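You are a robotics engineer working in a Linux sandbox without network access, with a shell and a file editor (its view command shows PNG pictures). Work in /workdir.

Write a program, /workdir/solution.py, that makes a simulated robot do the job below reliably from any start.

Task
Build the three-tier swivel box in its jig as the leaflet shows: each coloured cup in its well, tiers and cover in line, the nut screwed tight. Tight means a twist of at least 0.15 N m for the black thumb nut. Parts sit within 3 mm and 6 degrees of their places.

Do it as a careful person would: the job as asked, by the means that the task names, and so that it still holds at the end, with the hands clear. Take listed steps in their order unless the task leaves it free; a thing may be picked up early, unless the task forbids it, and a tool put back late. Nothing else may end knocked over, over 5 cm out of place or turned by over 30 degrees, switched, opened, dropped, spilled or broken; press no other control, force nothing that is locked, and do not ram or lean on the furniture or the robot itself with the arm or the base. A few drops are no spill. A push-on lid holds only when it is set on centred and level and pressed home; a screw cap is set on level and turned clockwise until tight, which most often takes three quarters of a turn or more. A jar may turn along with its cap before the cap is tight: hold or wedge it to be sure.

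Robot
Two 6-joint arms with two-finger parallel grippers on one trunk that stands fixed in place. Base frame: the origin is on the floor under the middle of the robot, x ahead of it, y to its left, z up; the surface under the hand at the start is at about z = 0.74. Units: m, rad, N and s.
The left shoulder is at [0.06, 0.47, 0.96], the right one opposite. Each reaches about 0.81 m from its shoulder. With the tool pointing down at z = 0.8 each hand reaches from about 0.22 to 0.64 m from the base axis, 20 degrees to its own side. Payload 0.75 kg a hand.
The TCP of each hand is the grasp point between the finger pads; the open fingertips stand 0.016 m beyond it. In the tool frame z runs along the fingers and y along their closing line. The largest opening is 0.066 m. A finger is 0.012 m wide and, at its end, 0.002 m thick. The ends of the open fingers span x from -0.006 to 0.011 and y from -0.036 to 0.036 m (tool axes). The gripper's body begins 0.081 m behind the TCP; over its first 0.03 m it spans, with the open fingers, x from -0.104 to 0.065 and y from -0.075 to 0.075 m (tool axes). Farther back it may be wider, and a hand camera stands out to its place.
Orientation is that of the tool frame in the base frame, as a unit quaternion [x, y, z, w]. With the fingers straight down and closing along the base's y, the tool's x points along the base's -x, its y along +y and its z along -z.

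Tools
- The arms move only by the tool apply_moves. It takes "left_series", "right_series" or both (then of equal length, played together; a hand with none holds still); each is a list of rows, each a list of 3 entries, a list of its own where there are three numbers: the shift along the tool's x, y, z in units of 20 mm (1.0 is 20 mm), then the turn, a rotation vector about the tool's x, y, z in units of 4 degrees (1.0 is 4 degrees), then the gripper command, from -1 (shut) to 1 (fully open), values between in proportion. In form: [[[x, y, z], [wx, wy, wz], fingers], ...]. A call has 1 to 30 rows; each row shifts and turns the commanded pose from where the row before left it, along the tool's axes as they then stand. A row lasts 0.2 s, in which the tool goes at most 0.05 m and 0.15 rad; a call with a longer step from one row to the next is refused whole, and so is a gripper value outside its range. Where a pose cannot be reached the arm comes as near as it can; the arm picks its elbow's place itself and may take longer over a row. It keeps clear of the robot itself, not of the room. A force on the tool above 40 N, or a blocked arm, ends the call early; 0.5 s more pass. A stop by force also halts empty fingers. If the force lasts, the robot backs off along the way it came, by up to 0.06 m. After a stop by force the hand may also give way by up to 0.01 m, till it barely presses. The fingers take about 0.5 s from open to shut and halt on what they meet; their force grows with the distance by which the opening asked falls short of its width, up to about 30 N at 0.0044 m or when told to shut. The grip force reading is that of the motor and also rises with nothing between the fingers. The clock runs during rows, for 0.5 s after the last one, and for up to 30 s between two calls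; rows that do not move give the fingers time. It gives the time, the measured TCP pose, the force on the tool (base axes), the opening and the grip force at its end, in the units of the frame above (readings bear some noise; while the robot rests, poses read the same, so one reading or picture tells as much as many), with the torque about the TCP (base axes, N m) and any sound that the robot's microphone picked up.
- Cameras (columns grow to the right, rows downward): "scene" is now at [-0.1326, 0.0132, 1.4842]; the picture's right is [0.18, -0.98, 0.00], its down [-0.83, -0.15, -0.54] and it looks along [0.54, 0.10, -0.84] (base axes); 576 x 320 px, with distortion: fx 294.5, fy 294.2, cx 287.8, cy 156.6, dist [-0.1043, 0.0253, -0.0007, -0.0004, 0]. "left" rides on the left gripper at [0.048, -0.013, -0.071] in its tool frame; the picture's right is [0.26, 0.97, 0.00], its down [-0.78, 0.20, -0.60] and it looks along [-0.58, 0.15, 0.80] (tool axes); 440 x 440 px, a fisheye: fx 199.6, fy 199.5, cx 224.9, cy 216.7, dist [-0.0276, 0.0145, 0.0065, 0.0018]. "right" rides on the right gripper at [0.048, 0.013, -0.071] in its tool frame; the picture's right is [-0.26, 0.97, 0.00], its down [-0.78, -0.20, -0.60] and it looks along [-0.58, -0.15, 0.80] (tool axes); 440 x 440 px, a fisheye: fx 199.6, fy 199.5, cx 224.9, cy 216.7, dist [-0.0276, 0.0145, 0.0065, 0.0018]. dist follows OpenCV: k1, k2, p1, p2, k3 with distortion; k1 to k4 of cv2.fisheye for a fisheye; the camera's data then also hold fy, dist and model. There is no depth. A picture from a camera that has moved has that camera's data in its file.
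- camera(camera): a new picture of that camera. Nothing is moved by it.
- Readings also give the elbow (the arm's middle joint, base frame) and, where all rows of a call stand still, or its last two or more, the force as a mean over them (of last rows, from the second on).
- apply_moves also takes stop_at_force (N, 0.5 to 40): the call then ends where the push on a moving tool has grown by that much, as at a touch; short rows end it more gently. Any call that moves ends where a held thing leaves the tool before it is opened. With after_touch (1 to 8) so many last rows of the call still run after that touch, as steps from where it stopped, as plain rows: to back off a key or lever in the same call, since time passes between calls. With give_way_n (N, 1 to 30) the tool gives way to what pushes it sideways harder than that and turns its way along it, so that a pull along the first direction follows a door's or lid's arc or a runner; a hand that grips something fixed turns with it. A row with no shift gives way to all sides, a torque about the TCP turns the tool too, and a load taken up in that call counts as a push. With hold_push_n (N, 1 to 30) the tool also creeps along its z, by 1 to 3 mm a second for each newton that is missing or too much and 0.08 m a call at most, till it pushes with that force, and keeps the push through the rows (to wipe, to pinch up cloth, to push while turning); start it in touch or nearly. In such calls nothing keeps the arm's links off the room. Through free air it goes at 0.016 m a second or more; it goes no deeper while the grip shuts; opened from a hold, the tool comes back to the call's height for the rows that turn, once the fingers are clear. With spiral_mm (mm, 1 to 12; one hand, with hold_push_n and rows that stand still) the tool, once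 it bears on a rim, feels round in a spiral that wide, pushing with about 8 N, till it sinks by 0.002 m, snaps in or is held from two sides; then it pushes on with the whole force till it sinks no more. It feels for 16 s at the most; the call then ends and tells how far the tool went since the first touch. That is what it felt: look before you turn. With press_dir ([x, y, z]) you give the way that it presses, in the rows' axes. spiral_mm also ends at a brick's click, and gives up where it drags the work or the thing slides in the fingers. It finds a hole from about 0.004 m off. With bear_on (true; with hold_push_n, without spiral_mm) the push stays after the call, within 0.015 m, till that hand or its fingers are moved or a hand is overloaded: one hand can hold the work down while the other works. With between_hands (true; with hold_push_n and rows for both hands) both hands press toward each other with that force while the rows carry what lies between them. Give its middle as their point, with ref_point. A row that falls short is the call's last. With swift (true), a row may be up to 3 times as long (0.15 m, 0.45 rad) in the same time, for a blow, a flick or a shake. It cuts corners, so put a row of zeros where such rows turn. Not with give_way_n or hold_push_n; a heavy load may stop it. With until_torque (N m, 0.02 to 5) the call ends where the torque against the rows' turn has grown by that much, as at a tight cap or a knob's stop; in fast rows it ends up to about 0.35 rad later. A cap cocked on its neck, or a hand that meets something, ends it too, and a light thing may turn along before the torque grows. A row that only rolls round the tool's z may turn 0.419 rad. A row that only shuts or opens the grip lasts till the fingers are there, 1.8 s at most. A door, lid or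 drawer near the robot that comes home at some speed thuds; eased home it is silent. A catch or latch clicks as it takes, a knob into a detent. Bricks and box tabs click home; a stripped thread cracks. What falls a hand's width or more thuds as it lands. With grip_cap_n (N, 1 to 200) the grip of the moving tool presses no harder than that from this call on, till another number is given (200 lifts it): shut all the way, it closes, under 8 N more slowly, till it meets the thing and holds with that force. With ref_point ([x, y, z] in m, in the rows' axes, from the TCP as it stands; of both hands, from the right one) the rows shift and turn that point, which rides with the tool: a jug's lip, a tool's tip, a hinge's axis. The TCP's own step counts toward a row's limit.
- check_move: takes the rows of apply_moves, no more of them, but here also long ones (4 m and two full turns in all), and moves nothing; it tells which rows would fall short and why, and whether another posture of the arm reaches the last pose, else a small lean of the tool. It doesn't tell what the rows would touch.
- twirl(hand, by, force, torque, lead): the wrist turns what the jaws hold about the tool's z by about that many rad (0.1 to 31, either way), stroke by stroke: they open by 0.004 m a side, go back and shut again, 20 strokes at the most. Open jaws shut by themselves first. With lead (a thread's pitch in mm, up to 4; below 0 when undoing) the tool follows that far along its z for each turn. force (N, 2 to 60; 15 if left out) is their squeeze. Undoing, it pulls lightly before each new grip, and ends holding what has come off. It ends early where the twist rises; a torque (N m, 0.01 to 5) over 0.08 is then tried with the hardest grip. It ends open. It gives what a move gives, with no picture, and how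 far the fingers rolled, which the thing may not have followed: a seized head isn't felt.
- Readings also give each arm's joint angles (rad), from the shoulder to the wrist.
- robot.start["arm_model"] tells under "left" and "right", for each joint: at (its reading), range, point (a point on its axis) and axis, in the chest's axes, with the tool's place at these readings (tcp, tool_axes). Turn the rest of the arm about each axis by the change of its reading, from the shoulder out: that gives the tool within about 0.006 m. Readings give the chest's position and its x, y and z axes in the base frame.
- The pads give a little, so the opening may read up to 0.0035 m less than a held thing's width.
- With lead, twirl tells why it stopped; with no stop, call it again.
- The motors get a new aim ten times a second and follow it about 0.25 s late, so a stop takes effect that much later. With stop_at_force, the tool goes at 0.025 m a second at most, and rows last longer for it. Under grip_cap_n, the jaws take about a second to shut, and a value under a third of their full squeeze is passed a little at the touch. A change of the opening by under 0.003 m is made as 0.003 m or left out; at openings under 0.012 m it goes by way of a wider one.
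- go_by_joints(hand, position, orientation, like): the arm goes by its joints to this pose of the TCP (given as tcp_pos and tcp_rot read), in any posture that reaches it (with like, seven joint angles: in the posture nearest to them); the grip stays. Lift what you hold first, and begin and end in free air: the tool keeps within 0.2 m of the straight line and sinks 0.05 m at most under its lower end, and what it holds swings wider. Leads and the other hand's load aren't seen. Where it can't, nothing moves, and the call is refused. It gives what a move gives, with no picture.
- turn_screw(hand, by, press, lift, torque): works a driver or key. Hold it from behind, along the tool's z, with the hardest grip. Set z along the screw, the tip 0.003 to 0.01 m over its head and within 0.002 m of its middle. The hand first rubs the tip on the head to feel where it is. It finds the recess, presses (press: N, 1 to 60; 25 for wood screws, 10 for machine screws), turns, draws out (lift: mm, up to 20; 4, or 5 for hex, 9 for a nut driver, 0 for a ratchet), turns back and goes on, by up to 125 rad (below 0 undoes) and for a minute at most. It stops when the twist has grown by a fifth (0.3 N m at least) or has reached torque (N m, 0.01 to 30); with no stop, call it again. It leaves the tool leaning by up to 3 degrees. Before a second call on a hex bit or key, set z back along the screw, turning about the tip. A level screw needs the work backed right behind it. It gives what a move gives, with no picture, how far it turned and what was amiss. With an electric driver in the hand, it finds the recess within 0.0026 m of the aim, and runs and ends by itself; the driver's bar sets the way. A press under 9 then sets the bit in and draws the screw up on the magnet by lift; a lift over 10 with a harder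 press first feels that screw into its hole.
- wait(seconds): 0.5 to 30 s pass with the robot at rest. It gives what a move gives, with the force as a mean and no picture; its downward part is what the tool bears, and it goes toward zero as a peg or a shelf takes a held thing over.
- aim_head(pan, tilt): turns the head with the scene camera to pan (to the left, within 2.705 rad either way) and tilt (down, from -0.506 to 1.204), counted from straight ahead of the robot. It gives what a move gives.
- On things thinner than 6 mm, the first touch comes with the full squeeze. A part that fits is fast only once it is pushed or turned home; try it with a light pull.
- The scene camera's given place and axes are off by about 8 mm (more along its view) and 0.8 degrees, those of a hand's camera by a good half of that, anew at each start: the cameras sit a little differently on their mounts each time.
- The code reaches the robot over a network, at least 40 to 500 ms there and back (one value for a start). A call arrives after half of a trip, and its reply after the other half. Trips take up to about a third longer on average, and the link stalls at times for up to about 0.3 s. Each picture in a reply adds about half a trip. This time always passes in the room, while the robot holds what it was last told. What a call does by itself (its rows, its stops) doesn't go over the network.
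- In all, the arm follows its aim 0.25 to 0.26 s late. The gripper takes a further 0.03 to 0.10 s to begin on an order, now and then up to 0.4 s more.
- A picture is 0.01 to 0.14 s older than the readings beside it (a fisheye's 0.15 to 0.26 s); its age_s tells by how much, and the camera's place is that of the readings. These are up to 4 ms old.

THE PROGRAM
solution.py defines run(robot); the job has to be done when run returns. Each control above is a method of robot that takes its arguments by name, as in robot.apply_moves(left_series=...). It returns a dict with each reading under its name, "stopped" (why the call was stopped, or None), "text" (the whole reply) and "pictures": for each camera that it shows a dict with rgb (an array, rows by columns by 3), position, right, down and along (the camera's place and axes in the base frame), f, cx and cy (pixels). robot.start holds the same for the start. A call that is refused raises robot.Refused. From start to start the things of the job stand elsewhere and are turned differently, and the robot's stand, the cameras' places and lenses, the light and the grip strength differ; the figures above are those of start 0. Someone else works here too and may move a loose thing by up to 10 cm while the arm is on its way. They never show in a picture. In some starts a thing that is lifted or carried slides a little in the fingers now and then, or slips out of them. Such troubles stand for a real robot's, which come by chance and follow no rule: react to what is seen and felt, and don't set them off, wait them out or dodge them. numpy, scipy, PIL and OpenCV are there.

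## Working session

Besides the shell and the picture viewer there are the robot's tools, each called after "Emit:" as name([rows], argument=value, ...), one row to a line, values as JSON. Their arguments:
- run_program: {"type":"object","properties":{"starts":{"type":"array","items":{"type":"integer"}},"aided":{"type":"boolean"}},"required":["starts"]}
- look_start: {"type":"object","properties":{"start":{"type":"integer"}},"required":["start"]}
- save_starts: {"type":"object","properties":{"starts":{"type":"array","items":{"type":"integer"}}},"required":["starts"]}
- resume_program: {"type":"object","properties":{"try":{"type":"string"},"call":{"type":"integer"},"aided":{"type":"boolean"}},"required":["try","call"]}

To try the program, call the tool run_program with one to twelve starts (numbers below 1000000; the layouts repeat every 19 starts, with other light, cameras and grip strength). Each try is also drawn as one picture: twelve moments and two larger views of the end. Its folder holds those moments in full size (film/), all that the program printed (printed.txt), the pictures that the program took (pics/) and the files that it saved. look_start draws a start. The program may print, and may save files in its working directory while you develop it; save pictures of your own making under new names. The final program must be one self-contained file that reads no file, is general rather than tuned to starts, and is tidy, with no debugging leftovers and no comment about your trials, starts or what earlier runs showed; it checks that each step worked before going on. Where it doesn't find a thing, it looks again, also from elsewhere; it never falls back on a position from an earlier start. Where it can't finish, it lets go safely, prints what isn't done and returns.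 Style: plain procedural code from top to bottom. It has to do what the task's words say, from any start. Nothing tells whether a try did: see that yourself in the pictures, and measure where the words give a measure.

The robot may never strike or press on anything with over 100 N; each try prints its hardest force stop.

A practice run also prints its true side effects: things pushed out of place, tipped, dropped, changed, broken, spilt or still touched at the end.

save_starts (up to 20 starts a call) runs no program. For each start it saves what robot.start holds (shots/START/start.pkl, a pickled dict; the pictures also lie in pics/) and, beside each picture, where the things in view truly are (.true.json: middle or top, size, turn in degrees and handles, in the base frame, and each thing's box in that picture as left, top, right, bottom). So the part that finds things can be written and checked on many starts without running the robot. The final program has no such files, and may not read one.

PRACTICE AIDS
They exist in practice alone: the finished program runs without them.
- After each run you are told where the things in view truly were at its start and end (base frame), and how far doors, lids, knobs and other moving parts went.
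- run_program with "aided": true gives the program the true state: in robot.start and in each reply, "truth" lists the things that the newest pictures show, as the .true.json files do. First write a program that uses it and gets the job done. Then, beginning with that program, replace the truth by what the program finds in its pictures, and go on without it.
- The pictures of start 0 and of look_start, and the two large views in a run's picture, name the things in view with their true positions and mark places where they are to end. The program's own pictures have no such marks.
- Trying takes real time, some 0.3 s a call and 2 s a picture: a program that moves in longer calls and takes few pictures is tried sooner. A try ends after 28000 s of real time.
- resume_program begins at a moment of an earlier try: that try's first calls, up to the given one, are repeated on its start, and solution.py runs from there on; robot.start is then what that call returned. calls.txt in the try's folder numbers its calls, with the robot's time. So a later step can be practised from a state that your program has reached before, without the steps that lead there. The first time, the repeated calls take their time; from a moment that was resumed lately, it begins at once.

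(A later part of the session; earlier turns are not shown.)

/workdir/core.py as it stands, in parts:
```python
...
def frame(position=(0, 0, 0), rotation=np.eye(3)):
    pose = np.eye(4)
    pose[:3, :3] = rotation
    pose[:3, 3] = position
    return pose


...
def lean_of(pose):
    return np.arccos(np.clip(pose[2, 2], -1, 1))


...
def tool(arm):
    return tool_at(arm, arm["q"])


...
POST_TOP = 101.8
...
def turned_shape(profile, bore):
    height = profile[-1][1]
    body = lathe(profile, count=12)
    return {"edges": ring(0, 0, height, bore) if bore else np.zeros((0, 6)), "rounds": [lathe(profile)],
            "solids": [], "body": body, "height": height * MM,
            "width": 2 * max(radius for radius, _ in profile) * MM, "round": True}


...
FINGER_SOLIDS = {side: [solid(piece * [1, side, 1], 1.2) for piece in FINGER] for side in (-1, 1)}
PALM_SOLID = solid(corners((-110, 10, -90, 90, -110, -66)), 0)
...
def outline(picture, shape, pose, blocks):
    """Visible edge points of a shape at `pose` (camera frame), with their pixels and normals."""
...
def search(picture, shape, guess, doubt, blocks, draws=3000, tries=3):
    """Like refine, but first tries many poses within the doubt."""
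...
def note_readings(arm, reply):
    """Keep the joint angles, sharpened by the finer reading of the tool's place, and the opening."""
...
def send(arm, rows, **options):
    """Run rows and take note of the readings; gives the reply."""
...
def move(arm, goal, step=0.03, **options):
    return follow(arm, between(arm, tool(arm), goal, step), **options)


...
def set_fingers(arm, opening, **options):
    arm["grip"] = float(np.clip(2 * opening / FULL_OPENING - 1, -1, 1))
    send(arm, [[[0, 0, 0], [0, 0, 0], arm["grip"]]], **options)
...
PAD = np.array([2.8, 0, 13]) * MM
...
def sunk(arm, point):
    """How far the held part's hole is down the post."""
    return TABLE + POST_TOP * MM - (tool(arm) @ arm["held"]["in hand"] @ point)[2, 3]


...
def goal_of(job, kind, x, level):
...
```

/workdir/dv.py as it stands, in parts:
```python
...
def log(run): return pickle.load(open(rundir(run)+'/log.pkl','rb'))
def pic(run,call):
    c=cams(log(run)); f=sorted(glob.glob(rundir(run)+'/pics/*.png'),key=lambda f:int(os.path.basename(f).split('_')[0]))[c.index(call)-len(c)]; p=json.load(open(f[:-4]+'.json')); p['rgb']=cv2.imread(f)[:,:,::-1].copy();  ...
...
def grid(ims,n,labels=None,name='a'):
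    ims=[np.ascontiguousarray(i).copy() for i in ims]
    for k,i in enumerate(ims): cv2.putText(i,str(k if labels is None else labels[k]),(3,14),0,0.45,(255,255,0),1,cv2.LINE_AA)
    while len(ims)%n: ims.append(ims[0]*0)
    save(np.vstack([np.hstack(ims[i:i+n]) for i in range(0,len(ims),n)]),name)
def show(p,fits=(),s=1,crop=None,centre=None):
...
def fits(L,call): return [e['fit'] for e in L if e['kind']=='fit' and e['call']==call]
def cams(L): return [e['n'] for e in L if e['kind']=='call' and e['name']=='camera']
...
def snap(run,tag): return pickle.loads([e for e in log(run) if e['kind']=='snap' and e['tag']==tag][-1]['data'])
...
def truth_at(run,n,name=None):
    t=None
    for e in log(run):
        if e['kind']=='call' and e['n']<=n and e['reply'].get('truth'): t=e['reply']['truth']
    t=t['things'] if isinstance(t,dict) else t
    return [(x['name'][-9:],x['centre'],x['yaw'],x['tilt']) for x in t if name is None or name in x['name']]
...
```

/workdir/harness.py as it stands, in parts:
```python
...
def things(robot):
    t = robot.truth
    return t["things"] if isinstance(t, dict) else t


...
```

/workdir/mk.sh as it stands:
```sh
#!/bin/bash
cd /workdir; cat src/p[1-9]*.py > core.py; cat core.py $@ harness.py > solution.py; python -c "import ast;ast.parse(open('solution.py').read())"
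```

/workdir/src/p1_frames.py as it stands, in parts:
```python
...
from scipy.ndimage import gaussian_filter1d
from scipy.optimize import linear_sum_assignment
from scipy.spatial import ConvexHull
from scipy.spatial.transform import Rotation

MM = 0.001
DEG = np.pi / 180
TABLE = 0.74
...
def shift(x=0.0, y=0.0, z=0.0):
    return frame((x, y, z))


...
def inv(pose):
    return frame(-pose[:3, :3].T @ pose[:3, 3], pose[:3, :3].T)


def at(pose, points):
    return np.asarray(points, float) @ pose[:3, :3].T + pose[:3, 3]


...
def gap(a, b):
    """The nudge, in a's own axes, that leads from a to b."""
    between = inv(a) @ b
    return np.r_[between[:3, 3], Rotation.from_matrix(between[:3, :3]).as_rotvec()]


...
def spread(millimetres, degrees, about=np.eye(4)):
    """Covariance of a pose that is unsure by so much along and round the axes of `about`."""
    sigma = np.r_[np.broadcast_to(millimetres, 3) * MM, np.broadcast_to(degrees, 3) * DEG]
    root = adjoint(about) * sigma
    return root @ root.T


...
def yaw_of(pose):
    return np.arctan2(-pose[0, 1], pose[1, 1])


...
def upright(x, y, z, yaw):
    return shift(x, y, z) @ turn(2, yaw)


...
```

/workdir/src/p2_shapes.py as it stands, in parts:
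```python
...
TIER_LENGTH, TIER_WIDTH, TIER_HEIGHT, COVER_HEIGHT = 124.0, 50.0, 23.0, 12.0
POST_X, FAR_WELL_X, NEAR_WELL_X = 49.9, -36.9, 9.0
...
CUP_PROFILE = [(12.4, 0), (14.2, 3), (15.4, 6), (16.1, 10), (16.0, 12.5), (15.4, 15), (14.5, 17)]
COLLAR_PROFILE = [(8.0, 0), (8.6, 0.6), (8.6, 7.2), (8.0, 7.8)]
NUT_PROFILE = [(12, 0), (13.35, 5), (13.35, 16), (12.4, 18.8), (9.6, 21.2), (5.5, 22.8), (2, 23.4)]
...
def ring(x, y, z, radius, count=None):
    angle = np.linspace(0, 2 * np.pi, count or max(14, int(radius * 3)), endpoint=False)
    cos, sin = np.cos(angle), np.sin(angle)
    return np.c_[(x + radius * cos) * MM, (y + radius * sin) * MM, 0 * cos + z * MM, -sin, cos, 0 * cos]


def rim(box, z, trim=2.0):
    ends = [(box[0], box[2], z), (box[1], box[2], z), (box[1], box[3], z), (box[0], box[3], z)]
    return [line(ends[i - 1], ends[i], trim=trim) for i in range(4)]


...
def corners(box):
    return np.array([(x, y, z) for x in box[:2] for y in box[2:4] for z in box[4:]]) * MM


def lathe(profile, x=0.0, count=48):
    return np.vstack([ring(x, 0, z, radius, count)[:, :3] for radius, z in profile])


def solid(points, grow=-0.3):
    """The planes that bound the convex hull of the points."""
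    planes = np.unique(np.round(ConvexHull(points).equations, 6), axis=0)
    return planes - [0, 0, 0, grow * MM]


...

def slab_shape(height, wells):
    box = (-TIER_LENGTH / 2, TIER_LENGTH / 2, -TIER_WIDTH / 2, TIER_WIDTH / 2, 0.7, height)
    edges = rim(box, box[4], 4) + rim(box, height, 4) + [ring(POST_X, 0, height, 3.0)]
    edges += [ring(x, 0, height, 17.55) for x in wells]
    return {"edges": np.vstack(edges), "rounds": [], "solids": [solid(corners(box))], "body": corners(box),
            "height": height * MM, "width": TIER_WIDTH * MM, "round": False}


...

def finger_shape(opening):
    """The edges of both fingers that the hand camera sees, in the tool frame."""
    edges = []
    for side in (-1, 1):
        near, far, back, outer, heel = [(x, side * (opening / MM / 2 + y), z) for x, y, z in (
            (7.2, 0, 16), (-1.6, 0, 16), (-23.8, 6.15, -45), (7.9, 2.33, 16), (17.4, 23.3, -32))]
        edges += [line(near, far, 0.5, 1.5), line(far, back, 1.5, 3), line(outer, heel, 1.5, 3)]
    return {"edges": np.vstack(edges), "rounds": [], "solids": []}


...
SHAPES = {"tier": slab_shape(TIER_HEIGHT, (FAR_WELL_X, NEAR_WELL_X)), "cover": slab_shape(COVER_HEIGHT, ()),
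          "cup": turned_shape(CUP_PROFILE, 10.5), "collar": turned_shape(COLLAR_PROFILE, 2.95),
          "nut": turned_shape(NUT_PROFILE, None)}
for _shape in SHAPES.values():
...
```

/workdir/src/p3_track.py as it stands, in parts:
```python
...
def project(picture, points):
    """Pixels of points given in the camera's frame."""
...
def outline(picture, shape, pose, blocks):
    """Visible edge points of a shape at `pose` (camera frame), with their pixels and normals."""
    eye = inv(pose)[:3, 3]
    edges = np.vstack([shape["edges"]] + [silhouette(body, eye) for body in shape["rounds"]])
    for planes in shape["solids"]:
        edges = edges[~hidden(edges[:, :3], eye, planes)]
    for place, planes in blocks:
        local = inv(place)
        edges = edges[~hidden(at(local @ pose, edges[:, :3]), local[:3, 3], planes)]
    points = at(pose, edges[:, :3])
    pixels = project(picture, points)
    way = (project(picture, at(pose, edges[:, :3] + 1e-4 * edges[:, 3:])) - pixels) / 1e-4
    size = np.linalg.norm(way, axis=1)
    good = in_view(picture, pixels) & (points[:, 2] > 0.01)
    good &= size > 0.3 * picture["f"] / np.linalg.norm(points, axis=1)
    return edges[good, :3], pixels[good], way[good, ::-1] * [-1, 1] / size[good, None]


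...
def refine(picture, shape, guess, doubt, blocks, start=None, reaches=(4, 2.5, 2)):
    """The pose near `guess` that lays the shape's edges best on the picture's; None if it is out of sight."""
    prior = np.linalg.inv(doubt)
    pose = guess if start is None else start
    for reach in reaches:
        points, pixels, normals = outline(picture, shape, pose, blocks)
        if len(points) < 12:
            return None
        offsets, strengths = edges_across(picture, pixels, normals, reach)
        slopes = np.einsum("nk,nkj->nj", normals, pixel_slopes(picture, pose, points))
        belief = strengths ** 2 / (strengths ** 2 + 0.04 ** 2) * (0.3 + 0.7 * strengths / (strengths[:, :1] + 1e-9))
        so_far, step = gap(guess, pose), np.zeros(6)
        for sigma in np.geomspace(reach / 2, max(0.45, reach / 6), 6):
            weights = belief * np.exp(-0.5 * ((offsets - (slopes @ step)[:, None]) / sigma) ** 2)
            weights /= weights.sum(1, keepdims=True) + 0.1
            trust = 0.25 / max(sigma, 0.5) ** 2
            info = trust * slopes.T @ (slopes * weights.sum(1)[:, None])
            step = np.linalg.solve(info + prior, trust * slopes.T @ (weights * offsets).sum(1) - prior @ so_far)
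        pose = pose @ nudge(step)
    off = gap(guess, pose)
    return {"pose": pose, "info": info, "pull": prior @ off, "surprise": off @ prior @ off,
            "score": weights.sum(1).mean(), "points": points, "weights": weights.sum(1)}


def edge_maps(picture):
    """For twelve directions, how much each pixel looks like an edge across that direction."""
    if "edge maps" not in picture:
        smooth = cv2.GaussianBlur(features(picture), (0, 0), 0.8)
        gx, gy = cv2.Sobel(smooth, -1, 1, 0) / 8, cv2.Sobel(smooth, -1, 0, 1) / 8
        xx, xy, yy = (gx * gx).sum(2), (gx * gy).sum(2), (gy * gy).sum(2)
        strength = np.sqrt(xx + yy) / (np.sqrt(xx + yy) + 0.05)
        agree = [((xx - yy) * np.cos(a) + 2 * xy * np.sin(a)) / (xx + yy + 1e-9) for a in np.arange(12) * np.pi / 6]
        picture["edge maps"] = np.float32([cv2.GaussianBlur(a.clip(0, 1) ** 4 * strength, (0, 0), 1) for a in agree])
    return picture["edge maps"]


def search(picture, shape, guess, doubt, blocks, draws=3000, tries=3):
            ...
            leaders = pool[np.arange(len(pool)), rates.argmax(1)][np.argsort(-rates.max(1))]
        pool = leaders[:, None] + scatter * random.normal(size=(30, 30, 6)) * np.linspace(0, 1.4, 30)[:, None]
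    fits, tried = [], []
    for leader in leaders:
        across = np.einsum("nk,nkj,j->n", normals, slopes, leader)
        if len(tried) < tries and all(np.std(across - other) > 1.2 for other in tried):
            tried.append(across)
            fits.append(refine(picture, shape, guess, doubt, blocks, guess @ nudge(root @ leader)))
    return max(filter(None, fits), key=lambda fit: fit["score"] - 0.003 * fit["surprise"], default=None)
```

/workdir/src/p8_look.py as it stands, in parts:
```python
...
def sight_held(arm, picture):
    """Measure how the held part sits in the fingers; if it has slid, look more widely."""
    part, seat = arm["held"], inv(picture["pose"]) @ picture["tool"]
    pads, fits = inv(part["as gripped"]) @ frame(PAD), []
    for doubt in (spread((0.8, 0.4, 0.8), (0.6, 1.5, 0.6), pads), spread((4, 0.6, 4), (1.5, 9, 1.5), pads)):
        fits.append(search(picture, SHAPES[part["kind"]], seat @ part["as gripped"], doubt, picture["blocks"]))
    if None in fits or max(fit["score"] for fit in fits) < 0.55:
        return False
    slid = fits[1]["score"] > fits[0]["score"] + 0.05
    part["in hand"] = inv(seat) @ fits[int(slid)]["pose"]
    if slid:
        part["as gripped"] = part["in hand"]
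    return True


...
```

View /workdir/v/a.png

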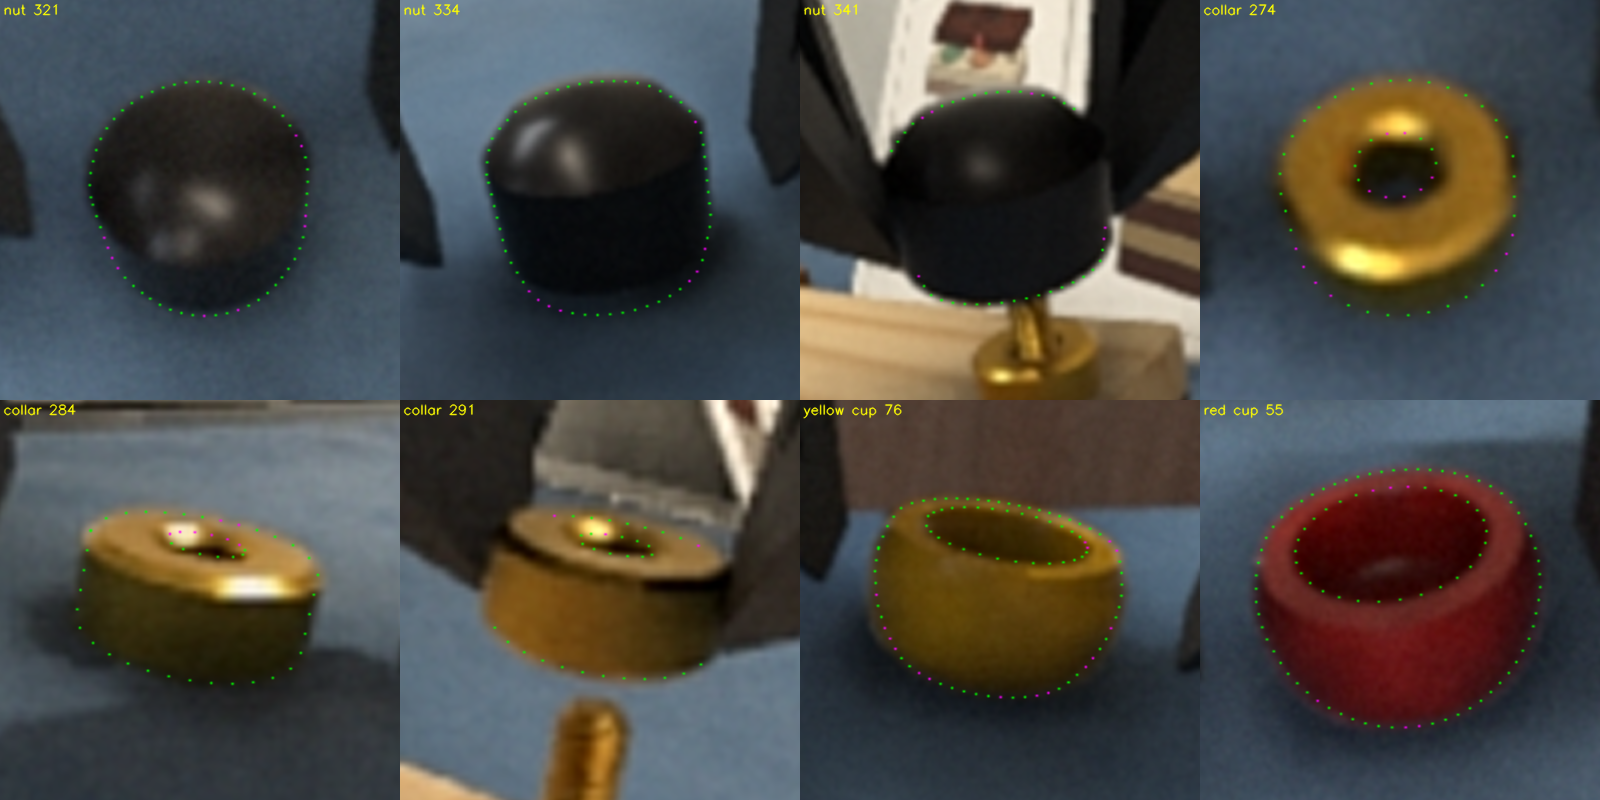

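```bash
cd /workdir; python - <<'EOF'
s=open('src/p3_track.py').read()
s=s.replace('''        so_far, step = gap(guess, pose), np.zeros(6)
''','''        share = 1 / np.exp(-cdist(pixels, pixels, "sqeuclidean") / 2.5).sum(1)
        so_far, step = gap(guess, pose), np.zeros(6)
''')
s=s.replace('''            weights /= weights.sum(1, keepdims=True) + 0.1
            trust = 0.25 / max(sigma, 0.5) ** 2''','''            weights *= share[:, None] / (weights.sum(1, keepdims=True) + 0.1)
            trust = 0.3 / max(sigma, 0.5) ** 2''')
s=s.replace('''"score": weights.sum(1).mean(), "points": points, "weights": weights.sum(1)}''','''"score": weights.sum() / share.sum(), "size": share.sum(), "points": points, "weights": weights.sum(1) / share}''')
s=s.replace('''good &= size > 0.3 * picture''','''good &= size > 0.12 * picture''')
s=s.replace('''    return max(filter(None, fits), key=lambda fit: fit["score"] - 0.003 * fit["surprise"], default=None)
''','''    return max(filter(None, fits), key=evidence, default=None)
''')
s=s.replace('''def edge_maps(picture):''','''def evidence(fit):
    """How much of a picture's edges a fit explains, less what it claims in vain and how far it strays."""
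    return (fit["score"] - 0.45) * fit["size"] - 0.25 * fit["surprise"]


def edge_maps(picture):''')
open('src/p3_track.py','w').write(s)
s=open('src/p1_frames.py').read()
s=s.replace("from scipy.optimize import linear_sum_assignment\n","").replace("from scipy.spatial.transform","from scipy.spatial.distance import cdist\nfrom scipy.spatial.transform")
open('src/p1_frames.py','w').write(s)
EOF
./mk.sh; cat >> dv.py <<'EOF'
def hand_blocks(e,opening):
    seat=inv(e['cam'])@e['tool']
    return [(seat,PALM_SOLID)]+[(seat@shift(y=side*opening/2),pl) for side in(-1,1) for pl in FINGER_SOLIDS[side]]
def cases(runs,what,near=0.16):
    """(picture, fit entry, blocks, held) for close sightings of a kind"""
    out=[]
    for run in runs:
        L=log(run); last=None; done=set()
        for e in L:
            if e['kind']=='call' and 't' in e['reply']: last=e['reply']
            if e['kind']=='fit' and e['what']==what and e['fit'] and e['fit']['score']>0.55 and e['call'] not in done and np.linalg.norm(e['fit']['pose'][:3,3])<near:
                done.add(e['call']); p=pic(run,e['call']); p['pose']=e['cam']; p['tool']=e['tool']; h=p['name']
                out.append((p,e,hand_blocks(e,last[h+'_gripper_width']),last[h+'_grip_force']>10))
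    return out
EOF
cat > t4.py <<'EOF'
from dv import *
from scipy.optimize import minimize
runs=['013_start190','013_start194','013_start197']
def shape_of(kind,v):
    if kind=='nut':
        r,r0,h,H,e=v; prof=[(r0,0),(r,1.0),(r,h)]+[(r*np.cos(a)**e,h+(H-h)*np.sin(a)) for a in np.array([20,40,60,80])*DEG]
        s=turned_shape(prof,None); return s,prof
    if kind=='collar':
        r,c,H,b=v; prof=[(r-c,0),(r,c),(r,H-c),(r-c,H)]; return turned_shape(prof,b),prof
    prof=list(zip(v[:6],(0,3,6,10,13.5,v[6]))); return turned_shape(prof,v[7]),prof
for kind,v0,st in (('nut',[13.35,13,15,23.4,1],[.2,.4,1,.5,.15]),('collar',[8.6,.6,7.8,3.1],[.15,.25,.25,.15]),('cup',[12.8,14.6,15.7,16.2,15.8,14.5,17,10.5],[.3]*8)):
    C=cases(runs,kind); C=C[::max(1,len(C)//36)]
    def cost(v):
        sh=shape_of(kind,v)[0]; tot=[]
        for p,e,b,held in C:
            g=e['fit']['pose']
            if held: d=spread((1,1,1),(1,1,.01)); g=e['guess']
            else:
                W=p['pose']@g; g=inv(p['pose'])@upright(W[0,3],W[1,3],(W[2,3]+TABLE)/2,yaw_of(W)); d=spread((1,1,.7),(.2,.2,.01))
            f=refine(p,sh,g,d,b,reaches=(3,2)); tot.append(f['score']-0.01*f['surprise'] if f else 0.5)
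        return -np.mean(tot)
    v=np.array(v0,float); best=cost(v); print(kind,len(C),best)
    for scale in (1,1,.5,.5,.25):
        for i in range(len(v)):
            for sg in (1,-1):
                moved=False
                while True:
                    w=v.copy(); w[i]+=sg*scale*st[i]; c=cost(w)
                    if c<best-1e-4: v,best,moved=w,c,True
                    else: break
                if moved: break
    print('  ',best,v.round(2),np.round(shape_of(kind,v)[1],1).tolist())
EOF
time python t4.py; python -c "
from dv import *
C=cases(['013_start190'],'tier')+cases(['013_start190'],'cover')
ims=[]
for p,e,b,h in C[1::5][:6]:
    f=e['fit']; c=project(p,at(f['pose'],np.array([55,0,12])*MM)); ims.append(show(p,[f],3.5,520,c))
grid(ims,3)"
```

```text
nut 24 -0.6542890041268438
   -0.7101040994312312 [13.3  12.3  14.   22.4   0.85] [[12.3, 0.0], [13.3, 1.0], [13.3, 14.0], [12.6, 16.9], [10.6, 19.4], [7.4, 21.3], [3.0, 22.3]]
collar 24 -0.7407326665894193
   -0.7569435525455903 [8.52 0.04 7.18 3.14] [[8.5, 0.0], [8.5, 0.0], [8.5, 7.1], [8.5, 7.2]]
cup 45 -0.7677056414275036
   -0.8225821015979826 [11.15 14.6  15.7  16.27 15.8  14.35 17.23 10.8 ] [[11.1, 0.0], [14.6, 3.0], [15.7, 6.0], [16.3, 10.0], [15.8, 13.5], [14.4, 17.2]]
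real	0m32.653s
user	0m32.191s
sys	0m0.320s
```

View /workdir/v/a.png

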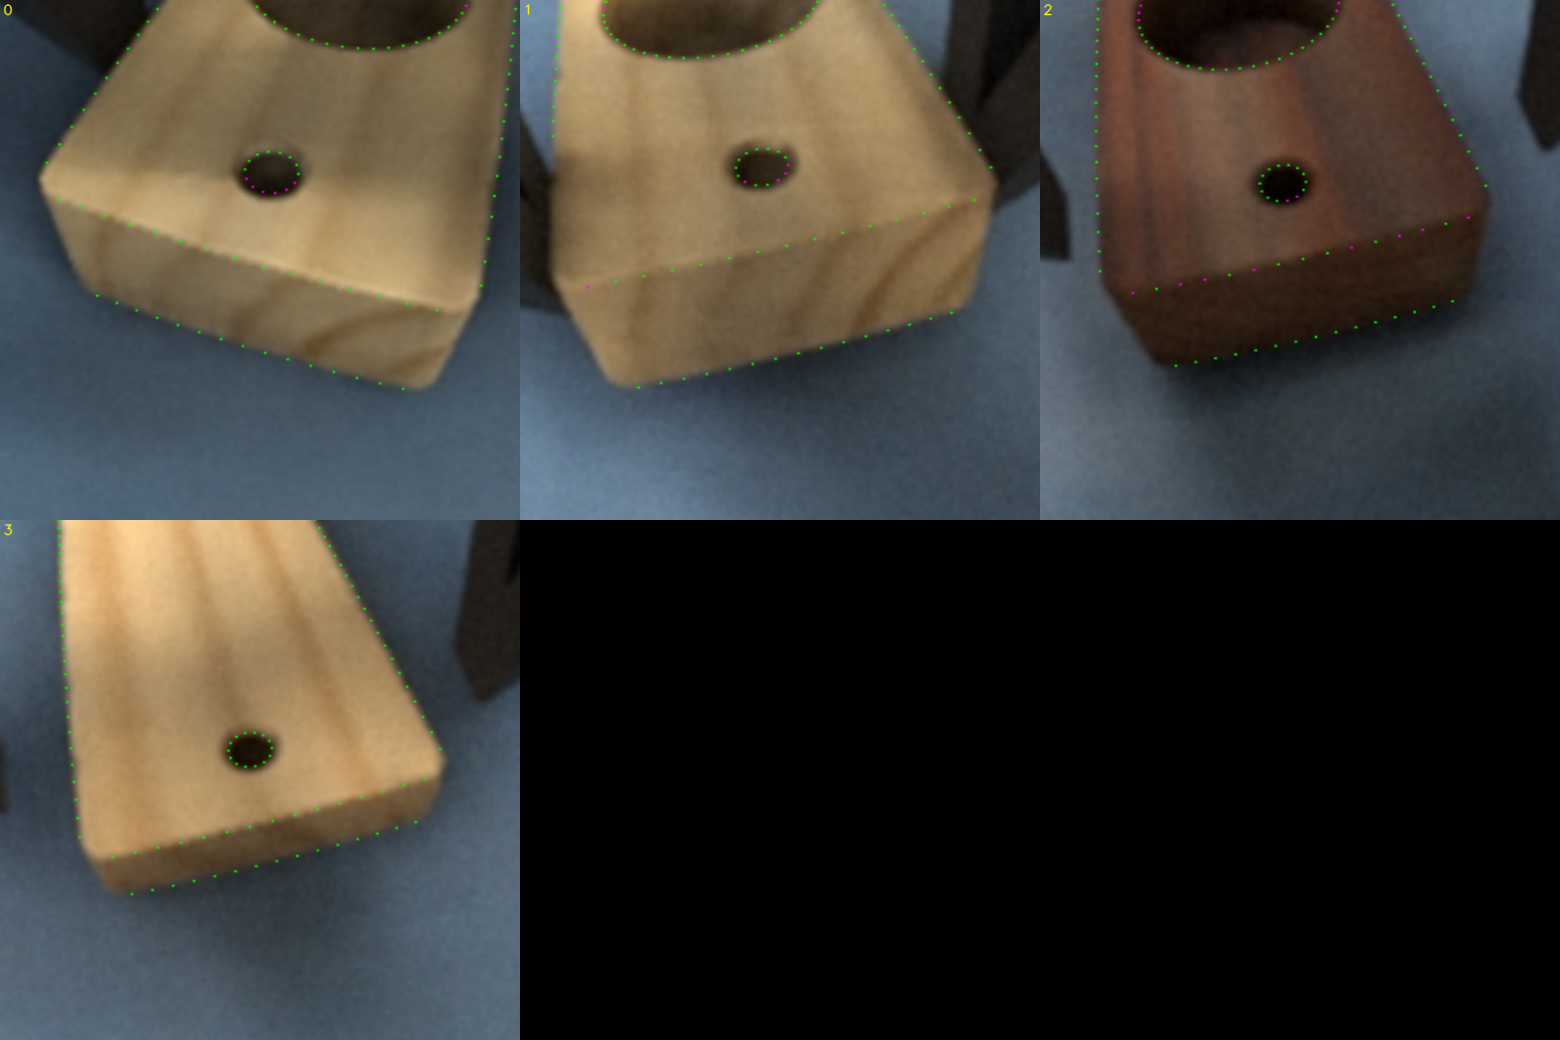

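```bash
cd /workdir; python - <<'EOF'
s=open('src/p2_shapes.py').read()
a=s.index("def slab_shape"); b=s.index("def finger_shape")
s=s[:a]+'''def slab_shape(height, wells, corner=3.0, hole=3.4, foot=0.7):
    box = (-TIER_LENGTH / 2, TIER_LENGTH / 2, -TIER_WIDTH / 2, TIER_WIDTH / 2, 0, height)
    prism = np.vstack([ring(x * (box[1] - corner), y * (box[3] - corner), z, corner, 12)[:, :3]
                       for x in (-1, 1) for y in (-1, 1) for z in (foot, height)])
    edges = rim(box, height, 4) + [ring(POST_X, 0, height, hole)] + [ring(x, 0, height, 17.55) for x in wells]
    return {"edges": np.vstack(edges), "rounds": [prism], "solids": [solid(prism)], "body": corners(box),
            "height": height * MM, "width": TIER_WIDTH * MM, "round": False}


def turned_shape(profile, edge):
    """A part that is turned on a lathe, with one sharp circular edge (radius and height) within its outline."""
    return {"edges": ring(0, 0, edge[1], edge[0]), "rounds": [lathe(profile)], "solids": [solid(lathe(profile, count=24))],
            "body": lathe(profile, count=12), "height": profile[-1][1] * MM,
            "width": 2 * max(radius for radius, _ in profile) * MM, "round": True}


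'''+s[b:]
import re
s=re.sub(r"CUP_PROFILE = .*\n","CUP_PROFILE = [(11.2, 0), (14.6, 3), (15.7, 6), (16.3, 10), (15.8, 13.5), (14.4, 17.2)]\n",s)
s=re.sub(r"COLLAR_PROFILE = .*\n","COLLAR_PROFILE = [(8.3, 0), (8.55, 0.3), (8.55, 7.1), (8.3, 7.4)]\n",s)
s=re.sub(r"NUT_PROFILE = .*\n","NUT_PROFILE = [(12.3, 0), (13.3, 1), (13.3, 14), (12.6, 16.9), (10.6, 19.4), (7.4, 21.3), (3, 22.4)]\n",s)
s=s.replace('turned_shape(CUP_PROFILE, 10.5)','turned_shape(CUP_PROFILE, (10.8, 17.2))').replace('turned_shape(COLLAR_PROFILE, 2.95)','turned_shape(COLLAR_PROFILE, (3.15, 7.4))').replace('turned_shape(NUT_PROFILE, None)','turned_shape(NUT_PROFILE, (13.3, 14))')
open('src/p2_shapes.py','w').write(s)
EOF
./mk.sh; cat > t4.py <<'EOF'
from dv import *
runs=sys.argv[1:]
def shape_of(kind,v):
    if kind=='nut':
        r,r0,h,H,e=v; prof=[(r0,0),(r,1.0),(r,h)]+[(r*np.cos(a)**e,h+(H-h)*np.sin(a)) for a in np.array([20,40,60,80])*DEG]
        return turned_shape(prof,(r,h)),prof
    if kind=='tier': return slab_shape(v[0],(FAR_WELL_X,NEAR_WELL_X),*v[1:]),0
    if kind=='cover': return slab_shape(v[0],(),*v[1:]),0
for kind,v0,st in (('nut',[13.3,12.3,14,22.4,.85],[.2,.4,.5,.5,.15]),('tier',[23,3,3.4,.7],[.3,.5,.15,.3]),('cover',[12,3,3.4,.7],[.3,.5,.15,.3])):
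    C=cases(runs,kind,0.2); C=C[::max(1,len(C)//24)]
    def cost(v):
        sh=shape_of(kind,v)[0]; tot=[]
        for p,e,b,held in C:
            g=e['fit']['pose']
            if held: d=spread((1,1,1),(1,1,.01 if kind=='nut' else 1)); g=e['guess']
            else:
                W=p['pose']@g; g=inv(p['pose'])@upright(W[0,3],W[1,3],(W[2,3]+TABLE)/2,yaw_of(W)); d=spread((1,1,.7),(.2,.2,.01 if kind=='nut' else 1))
            f=refine(p,sh,g,d,b,reaches=(3,2)); tot.append(f['score']-0.01*f['surprise']*(1 if kind=='nut' else .2) if f else 0.5)
        return -np.mean(tot)
    v=np.array(v0,float); best=cost(v); print(kind,len(C),best)
    for scale in (1,1,.5,.5):
        for i in range(len(v)):
            for sg in (1,-1):
                moved=False
                while True:
                    w=v.copy(); w[i]+=sg*scale*st[i]; c=cost(w)
                    if c<best-1e-4: v,best,moved=w,c,True
                    else: break
                if moved: break
    print('  ',best,v.round(2),np.round(shape_of(kind,v)[1],1).tolist())
EOF
time python t4.py 013_start190 013_start194 013_start197
```

```text
nut 24 -0.6675195518635276
   -0.676442881875187 [13.3  12.5  14.75 22.4   1.  ] [[12.5, 0.0], [13.3, 1.0], [13.3, 14.8], [12.5, 17.4], [10.2, 19.7], [6.7, 21.4], [2.3, 22.3]]
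tier 24 -0.7915158827365504
   -0.7962158670727213 [23.15  3.    3.1   1.  ] 0
cover 33 -0.8511070130981105
   -0.86305725217212 [12.15  3.5   3.1   1.  ] 0
real	0m25.263s
user	0m25.202s
sys	0m0.163s
```

```bash
cd /workdir; python - <<'EOF'
import re
s=open('src/p2_shapes.py').read()
s=s.replace("def slab_shape(height, wells, corner=3.0, hole=3.4, foot=0.7):","def slab_shape(height, wells):")
s=s.replace("ring(x * (box[1] - corner), y * (box[3] - corner), z, corner, 12)","ring(x * (box[1] - 3.2), y * (box[3] - 3.2), z, 3.2, 12)").replace("for z in (foot, height)","for z in (0.9, height)").replace("ring(POST_X, 0, height, hole)","ring(POST_X, 0, height, 3.2)")
s=re.sub(r"NUT_PROFILE = .*\n","NUT_PROFILE = [(12.5, 0), (13.3, 1), (13.3, 14.7), (12.5, 17.4), (10.2, 19.8), (6.7, 21.6), (2.3, 22.6)]\n",s)
s=s.replace("(13.3, 14))","(13.3, 14.7))")
open('src/p2_shapes.py','w').write(s)
s=open('src/p8_look.py').read()
s=s.replace('''slid = fits[1]["score"] > fits[0]["score"] + 0.05''','''slid = evidence(fits[1]) > evidence(fits[0]) + 0.06 * fits[0]["size"]''')
open('src/p8_look.py','w').write(s)
EOF
./mk.sh; cat > t5.py <<'EOF'
from dv import *
for run in sys.argv[1:]:
  for kind in ('tier','cover','collar','nut','cup'):
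    o=''
    for p,e,b,held in cases([run],kind,0.2):
        if not held: continue
        seat=inv(p['pose'])@p['tool']; g=e['guess']; pads=inv(g)@seat@frame(PAD)
        F=[search(p,SHAPES[kind],g,d,b) for d in (spread((0.8, 0.4, 0.8), (0.6, 1.5, 0.6), pads), spread((4, 0.6, 4), (1.5, 9, 1.5), pads))]
        sl=evidence(F[1])>evidence(F[0])+0.06*F[0]['size']
        o+=' %d:%.2f/%.2f %.0f/%.0f%s'%(p['call'],F[0]['score'],F[1]['score'],*[lean_of(p['pose']@f['pose'])/DEG for f in F],'*' if sl else '')
    print(run[-3:],kind,o)
EOF
python t5.py 013_start190 013_start194; sed -n '1,3p;334,340p' runs/013_start190/calls.txt | cut -c1-150
cat > resume.py <<'EOF'
import sys,zlib,base64
from dv import *
run,tag=sys.argv[1:3]; k=int(sys.argv[3]) if len(sys.argv)>3 else -1
e=[e for e in log(run) if e['kind']=='snap' and e['tag']==tag][k]
open('state.py','w').write(f'''

RESUME_AT = {e['n']}
def restore(robot):
    import zlib, base64, pickle
    job = pickle.loads(zlib.decompress(base64.b64decode({base64.b64encode(zlib.compress(e['data']))!r})))
    job["robot"] = robot
    for arm in job["arms"].values():
        arm["robot"] = robot
        if arm["held"]:
            name = min((n for n, p in job["parts"].items() if p["kind"] == arm["held"]["kind"] and "in hand" in p), key=lambda n: np.abs(job["parts"][n]["in hand"] - arm["held"]["in hand"]).sum())
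            arm["held"] = job["parts"][name]
    return job
''')
print('resume at',e['n'])
EOF
python resume.py 013_start190 nut
```

```text
190 tier  97:0.83/0.83 0/0 99:0.83/0.84 0/0 115:0.86/0.86 0/0 117:0.84/0.84 1/1 119:0.83/0.83 0/0 129:0.84/0.84 0/0 131:0.83/0.83 0/0 184:0.76/0.76 0/0 186:0.73/0.73 0/0 188:0.73/0.74 0/0
190 cover  250:0.88/0.88 1/1 252:0.85/0.85 1/1 254:0.85/0.86 1/1
190 collar  277:0.74/0.83 3/7* 279:0.85/0.86 1/3 281:0.77/0.83 1/6
190 nut  328:0.76/0.76 0/0 330:0.65/0.78 1/10* 332:0.62/0.74 2/9*
190 cup  58:0.85/0.86 1/1 60:0.80/0.76 0/2 79:0.79/0.78 1/1 81:0.68/0.76 3/4* 147:0.86/0.86 1/1 149:0.80/0.80 3/4 165:0.85/0.85 1/1 167:0.73/0.75 1/2 212:0.76/0.77 1/1 214:0.72/0.74 1/1 232:0.88/0.88 1/1 234:0.77/0.79 1/2
194 tier  88:0.71/0.72 1/1 90:0.64/0.70 5/4* 104:0.81/0.81 1/8 106:0.80/0.81 0/0 108:0.82/0.82 1/1 173:0.78/0.82 1/8 175:0.78/0.78 1/1 177:0.78/0.79 0/1
194 cover  240:0.90/0.90 1/1 242:0.90/0.90 1/1 256:0.85/0.86 0/0 258:0.83/0.83 1/1 260:0.80/0.81 1/1 264:0.84/0.84 0/1 266:0.80/0.81 0/0
194 collar  287:0.74/0.74 1/2 289:0.79/0.80 1/0 291:0.80/0.80 1/2 298:0.81/0.81 0/0 300:0.80/0.81 1/1 309:0.83/0.83 1/1 311:0.75/0.77 0/2
194 nut  337:0.56/0.72 4/9* 339:0.66/0.72 1/5* 341:0.62/0.68 0/6*
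194 cup  48:0.87/0.87 0/1 50:0.85/0.86 2/2 69:0.87/0.87 1/1 71:0.81/0.84 1/2 131:0.87/0.87 0/0 133:0.80/0.80 0/0 153:0.88/0.88 1/1 155:0.87/0.87 0/0 202:0.87/0.87 1/1 204:0.86/0.87 2/2 219:0.86/0.86 1/1 221:0.82/0.83 1/1
1 4.2 s apply_moves
2 9.2 s apply_moves
3 10.4 s aim_head
334 517.9 s apply_moves
335 519.0 s apply_moves
336 520.1 s apply_moves
337 521.7 s apply_moves
338 521.9 s camera
resume at 336
```

```bash
cd /workdir; cat >> dv.py <<'EOF'
TN={'tier':'tier','cover':'cover','collar':'collar','nut':'nut','cup':'cup'}
def true_near(run,n,pos,kind):
    t=None
    for e in log(run):
        if e['kind']=='call' and e['n']==n: t=e['reply'].get('truth')
    if not t: return None
    t=t['things'] if isinstance(t,dict) else t
    t=[x for x in t if kind in x['name'] and 'bottom' not in x['name']]
    return min(t,key=lambda x:np.linalg.norm(np.array(x['centre'])-pos),default=None)
def w2t(run):
    """world (program) -> true base frame"""
    jig=snap(run,'surveyed')['jig']; t=[x for x in truth_at(run,cams(log(run))[1],'bottom')][0]
    return upright(*t[1][:2],TABLE,t[2]*DEG)@inv(jig)
EOF
python -c "
from dv import *
for run in ('013_start190','013_start194','013_start197'):
  W=w2t(run)
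  for kind in ('collar','nut'):
    o=''
    for p,e,b,held in cases([run],kind,0.2):
        P=W@p['pose']@e['fit']['pose']; c=at(P,(0,0,SHAPES[kind]['height']/2)); t=true_near(run,p['call'],c,kind)
        if t: o+=' %d%s:t%d%s'%(p['call'],'H' if held else '',t['tilt'],np.round((c-t['centre'])*1000).astype(int).tolist())
    print(run[-3:],kind,o.replace(', ',','))
ims=[];lab=[]
for run in ('013_start190','013_start194','013_start197'):
  for p,e,b,held in cases([run],'nut',0.2):
    if held:
        seat=inv(p['pose'])@p['tool']; g=e['guess']; pads=inv(g)@seat@frame(PAD)
        f=search(p,SHAPES['nut'],g,spread((1.5, 0.4, 1.5), (0.6, 1.0, 0.6), pads),b)
        q=dict(p,rgb=np.uint8(255*(p['rgb']/255)**0.55)); ims.append(show(q,[f],4,400)); lab.append('%d %.2f'%(p['call'],f['score']))
grid(ims[:8],4,lab)
"
```

```text
190 collar  11:t0[0,0,0] 267:t0[-1,-1,0] 269:t0[0,-1,0] 274:t0[0,-1,-1] 277H:t1[0,0,-1] 279H:t8[0,2,-1] 281H:t8[0,2,-2]
190 nut  293:t0[0,0,-1] 295:t0[1,0,-2] 298:t0[1,0,-2] 306:t0[0,-1,-2] 308:t0[1,0,-2] 311:t0[1,0,-3] 319:t0[0,-1,-2] 321:t0[1,0,-2] 325:t0[1,0,-2] 328H:t0[2,1,-3] 330H:t10[0,1,-2] 332H:t9[0,0,-2]
194 collar  278:t0[1,-2,0] 280:t0[1,-2,0] 284:t0[1,-2,0] 287H:t0[1,-2,0] 289H:t2[1,-3,-2] 291H:t2[1,-4,-1] 298H:t2[1,-4,-2] 300H:t2[1,-4,-2] 309H:t2[1,-4,-1] 311H:t1[1,-4,-1]
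194 nut  330:t0[0,1,-2] 332:t0[0,1,-2] 334:t0[0,1,-1] 337H:t1[1,1,-1] 339H:t13[5,3,-1] 341H:t14[5,3,-1]
197 collar  274:t0[1,0,-1] 276:t0[1,0,-1] 280:t0[1,0,0] 283H:t1[1,0,-1] 285H:t8[1,0,-1] 287H:t7[1,0,-1] 297H:t7[0,0,0] 299H:t7[0,0,-1]
197 nut  309:t0[0,0,-1] 311:t0[0,0,-1] 314:t0[0,0,-1] 317H:t1[0,0,-2] 319H:t1[0,1,-2] 321H:t1[0,0,-2]
```

View /workdir/v/a.png

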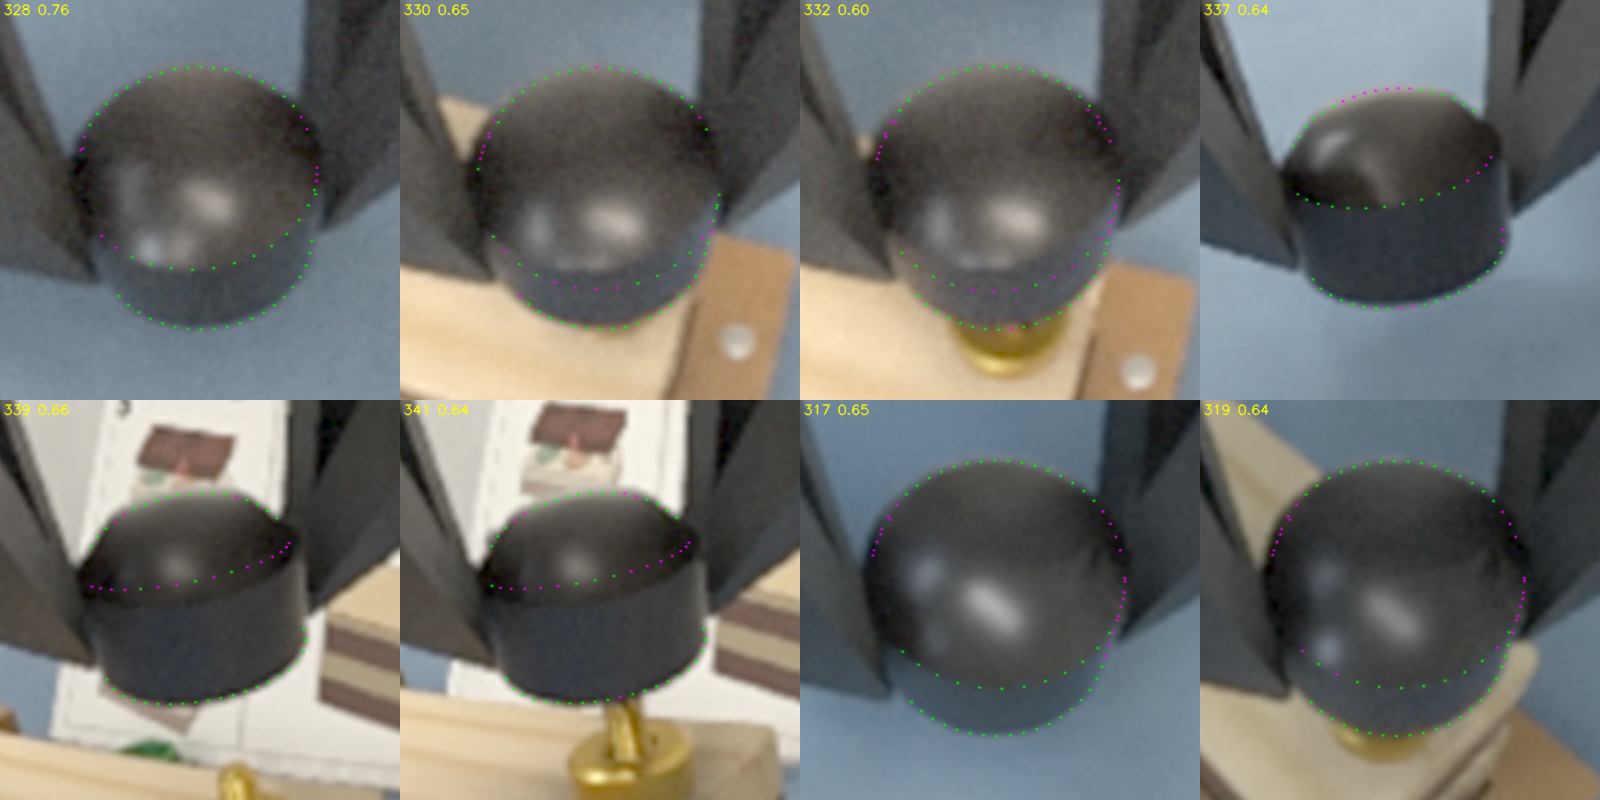

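```bash
cd /workdir; python resume.py 013_start197 nut; cat > x1.py <<'EOF'


def run(robot):
    job = restore(robot)
    arm = next(a for a in job["arms"].values() if a["held"]); part = arm["held"]; h = arm["hand"]
    def tell(tag):
        r = robot.last
        robot.camera(camera=h)
        t = [t for t in things(robot) if "nut" in t["name"]]
        print(tag, "z%.1f" % (sunk(arm, np.eye(4)) * 1000), "q6 %.2f" % arm["q"][5], "M", r[h + "_ft_torque"][2], "Fz", r[h + "_wrist_force"][2], [(x["centre"], x["yaw"], x["tilt"]) for x in t])
    goal = goal_of(job, "nut", POST_X, 4)
    entry = upright(*goal[:2, 3], TABLE + POST_TOP * MM, yaw_of(tool(arm) @ part["in hand"]))
    move(arm, shift(z=-0.008) @ entry @ inv(part["in hand"]), 0.003, rest=2, free=False)
    tell("dip")
    row = lambda a: [[0, 0, 0], [0, 0, a / (4 * DEG)], arm["grip"]]
    for stroke in range(5):
        for k in range(2):
            r = send(arm, [row(0.2)] * 5, until_torque=0.3)
            tell("turn")
            if r["stopped"]:
                print(r["text"][-300:]); break
        if r["stopped"]:
            break
        set_fingers(arm, 0.036)
        send(arm, [row(-0.4)] * 5)
        set_fingers(arm, 0)
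    for k in range(3):
        r = send(arm, [row(0.03)] * 2)
        tell("more")
EOF
./mk.sh state.py x1.py
```

```text
resume at 325
```

Emit:
resume_program(try="013_start197", call=325, aided=true)

```text
start 197: the program ran to its end; ended at 496 s after 43 calls; force stops 0; side effects: sb knob is still touched; picture: runs/014_start197/film.png
truly, at the start (base frame, m): pale tier middle [0.532, 0.227, 0.751], turned -171.0 degrees; dark tier middle [0.437, -0.237, 0.751], turned 84.0 degrees; swivel cover middle [0.252, -0.276, 0.746], turned -153.0 degrees; little lacquered cup middle [0.28, 0.345, 0.748], turned 71.0 degrees; little lacquered cup middle [0.257, 0.15, 0.748], turned -167.0 degrees; little lacquered cup middle [0.48, -0.042, 0.748], turned -101.0 degrees; little lacquered cup middle [0.413, -0.138, 0.748], turned 95.0 degrees; little lacquered cup middle [0.31, -0.104, 0.748], turned 101.0 degrees; little lacquered cup middle [0.285, 0.059, 0.748], turned 53.0 degrees; brass collar middle [0.264, -0.054, 0.744], turned 168.0 degrees; black thumb nut middle [0.28, -0.161, 0.752], turned 118.0 degrees; bottom tier middle [0.4, -0.02, 0.793], turned -90.0 degrees; grooved post middle [0.45, -0.512, 0.797], turned -90.0 degrees; leaflet middle [0.632, -0.082, 0.873], turned -92.0 degrees; grooved post middle [0.45, -0.578, 0.797], turned 0.0 degrees; grooved post middle [0.45, -0.642, 0.797], turned -90.0 degrees
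truly, at the end (base frame, m): pale tier middle [0.4, -0.02, 0.779], turned -89.0 degrees; dark tier middle [0.399, -0.02, 0.802], turned -87.0 degrees; swivel cover middle [0.401, -0.02, 0.819], turned -89.0 degrees; little lacquered cup middle [0.4, 0.016, 0.757], turned -77.0 degrees; little lacquered cup middle [0.4, -0.03, 0.757], turned -75.0 degrees; little lacquered cup middle [0.401, -0.03, 0.78], turned 79.0 degrees; little lacquered cup middle [0.398, 0.016, 0.803], turned 105.0 degrees; little lacquered cup middle [0.401, -0.03, 0.803], turned 35.0 degrees; brass collar middle [0.402, -0.07, 0.829], turned 138.0 degrees; black thumb nut middle [0.402, -0.07, 0.849], turned -97.0 degrees; bottom tier middle [0.401, -0.02, 0.793], turned -90.0 degrees; leaflet middle [0.632, -0.082, 0.873], turned -92.0 degrees; grooved post middle [0.45, -0.512, 0.797], turned -90.0 degrees
dip z4.7 q6 -0.13 M 0.01 Fz 9.5 [([0.401, -0.07, 0.851], 119.0, 0)]
turn z5.0 q6 0.87 M 0.02 Fz 9.1 [([0.402, -0.07, 0.851], 62.0, 1)]
turn z5.2 q6 1.87 M 0.06 Fz 12.2 [([0.403, -0.069, 0.851], 5.0, 1)]
turn z8.6 q6 0.86 M 0.11 Fz 5.8 [([0.402, -0.069, 0.851], -52.0, 1)]
turn z9.0 q6 1.87 M 0.09 Fz 3.3 [([0.402, -0.069, 0.85], -110.0, 1)]
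turn z9.6 q6 0.87 M 0.04 Fz 5.1 [([0.402, -0.07, 0.85], -165.0, 1)]
turn z10.1 q6 1.86 M 0.12 Fz 8.2 [([0.402, -0.069, 0.85], 138.0, 1)]
turn z10.3 q6 0.87 M 0.05 Fz 2.4 [([0.402, -0.07, 0.85], 82.0, 1)]
turn z11.0 q6 1.86 M 0.08 Fz 6.9 [([0.402, -0.069, 0.85], 25.0, 1)]
turn z11.5 q6 0.87 M 0.04 Fz 0.5 [([0.401, -0.07, 0.85], -32.0, 1)]
turn z12.1 q6 1.86 M 0.11 Fz 5.0 [([0.402, -0.069, 0.849], -88.0, 1)]
more z12.3 q6 -0.07 M 0.1 Fz 1.0 [([0.402, -0.07, 0.849], -90.0, 1)]
more z12.3 q6 -0.02 M 0.09 Fz 1.5 [([0.402, -0.07, 0.849], -93.0, 1)]
more z12.3 q6 0.04 M 0.12 Fz 0.8 [([0.402, -0.07, 0.849], -97.0, 1)]
calls 368 t 495.5 cpu 1
```

```bash
cd /workdir; cat > x1.py <<'EOF'


def run(robot):
    job = restore(robot)
    arm = next(a for a in job["arms"].values() if a["held"]); part = arm["held"]; h = arm["hand"]
    def tell(tag):
        r = robot.last
        robot.camera(camera=h)
        t = [t for t in things(robot) if "nut" in t["name"]]
        print(tag, "q6 %.2f" % arm["q"][5], "M", r[h + "_ft_torque"][2], [(x["centre"][2], int(x["yaw"])) for x in t][0], r[h + "_grip_force"])
    goal = goal_of(job, "nut", POST_X, 4)
    entry = upright(*goal[:2, 3], TABLE + POST_TOP * MM, yaw_of(tool(arm) @ part["in hand"]))
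    move(arm, shift(z=-0.008) @ entry @ inv(part["in hand"]), 0.003, rest=2, free=False)
    row = lambda a: [[0, 0, 0], [0, 0, a / (4 * DEG)], arm["grip"]]
    set_fingers(arm, 0)
    for k in range(3):
        r = robot.twirl(hand=h, by=20, force=15, torque=0.07, lead=1)
        note_readings(arm, r)
        print([l for l in r["text"].split("\n") if l.split(":")[0] not in r and "joints allow" not in l and not l.startswith("truth")])
        tell("twirl")
    set_fingers(arm, 0)
    for k in range(22):
        r = send(arm, [row(0.04 if k < 12 else 0.1)] + [row(0)] * 2)
        tell("")
EOF
./mk.sh state.py x1.py
```

```text
(no output)
```

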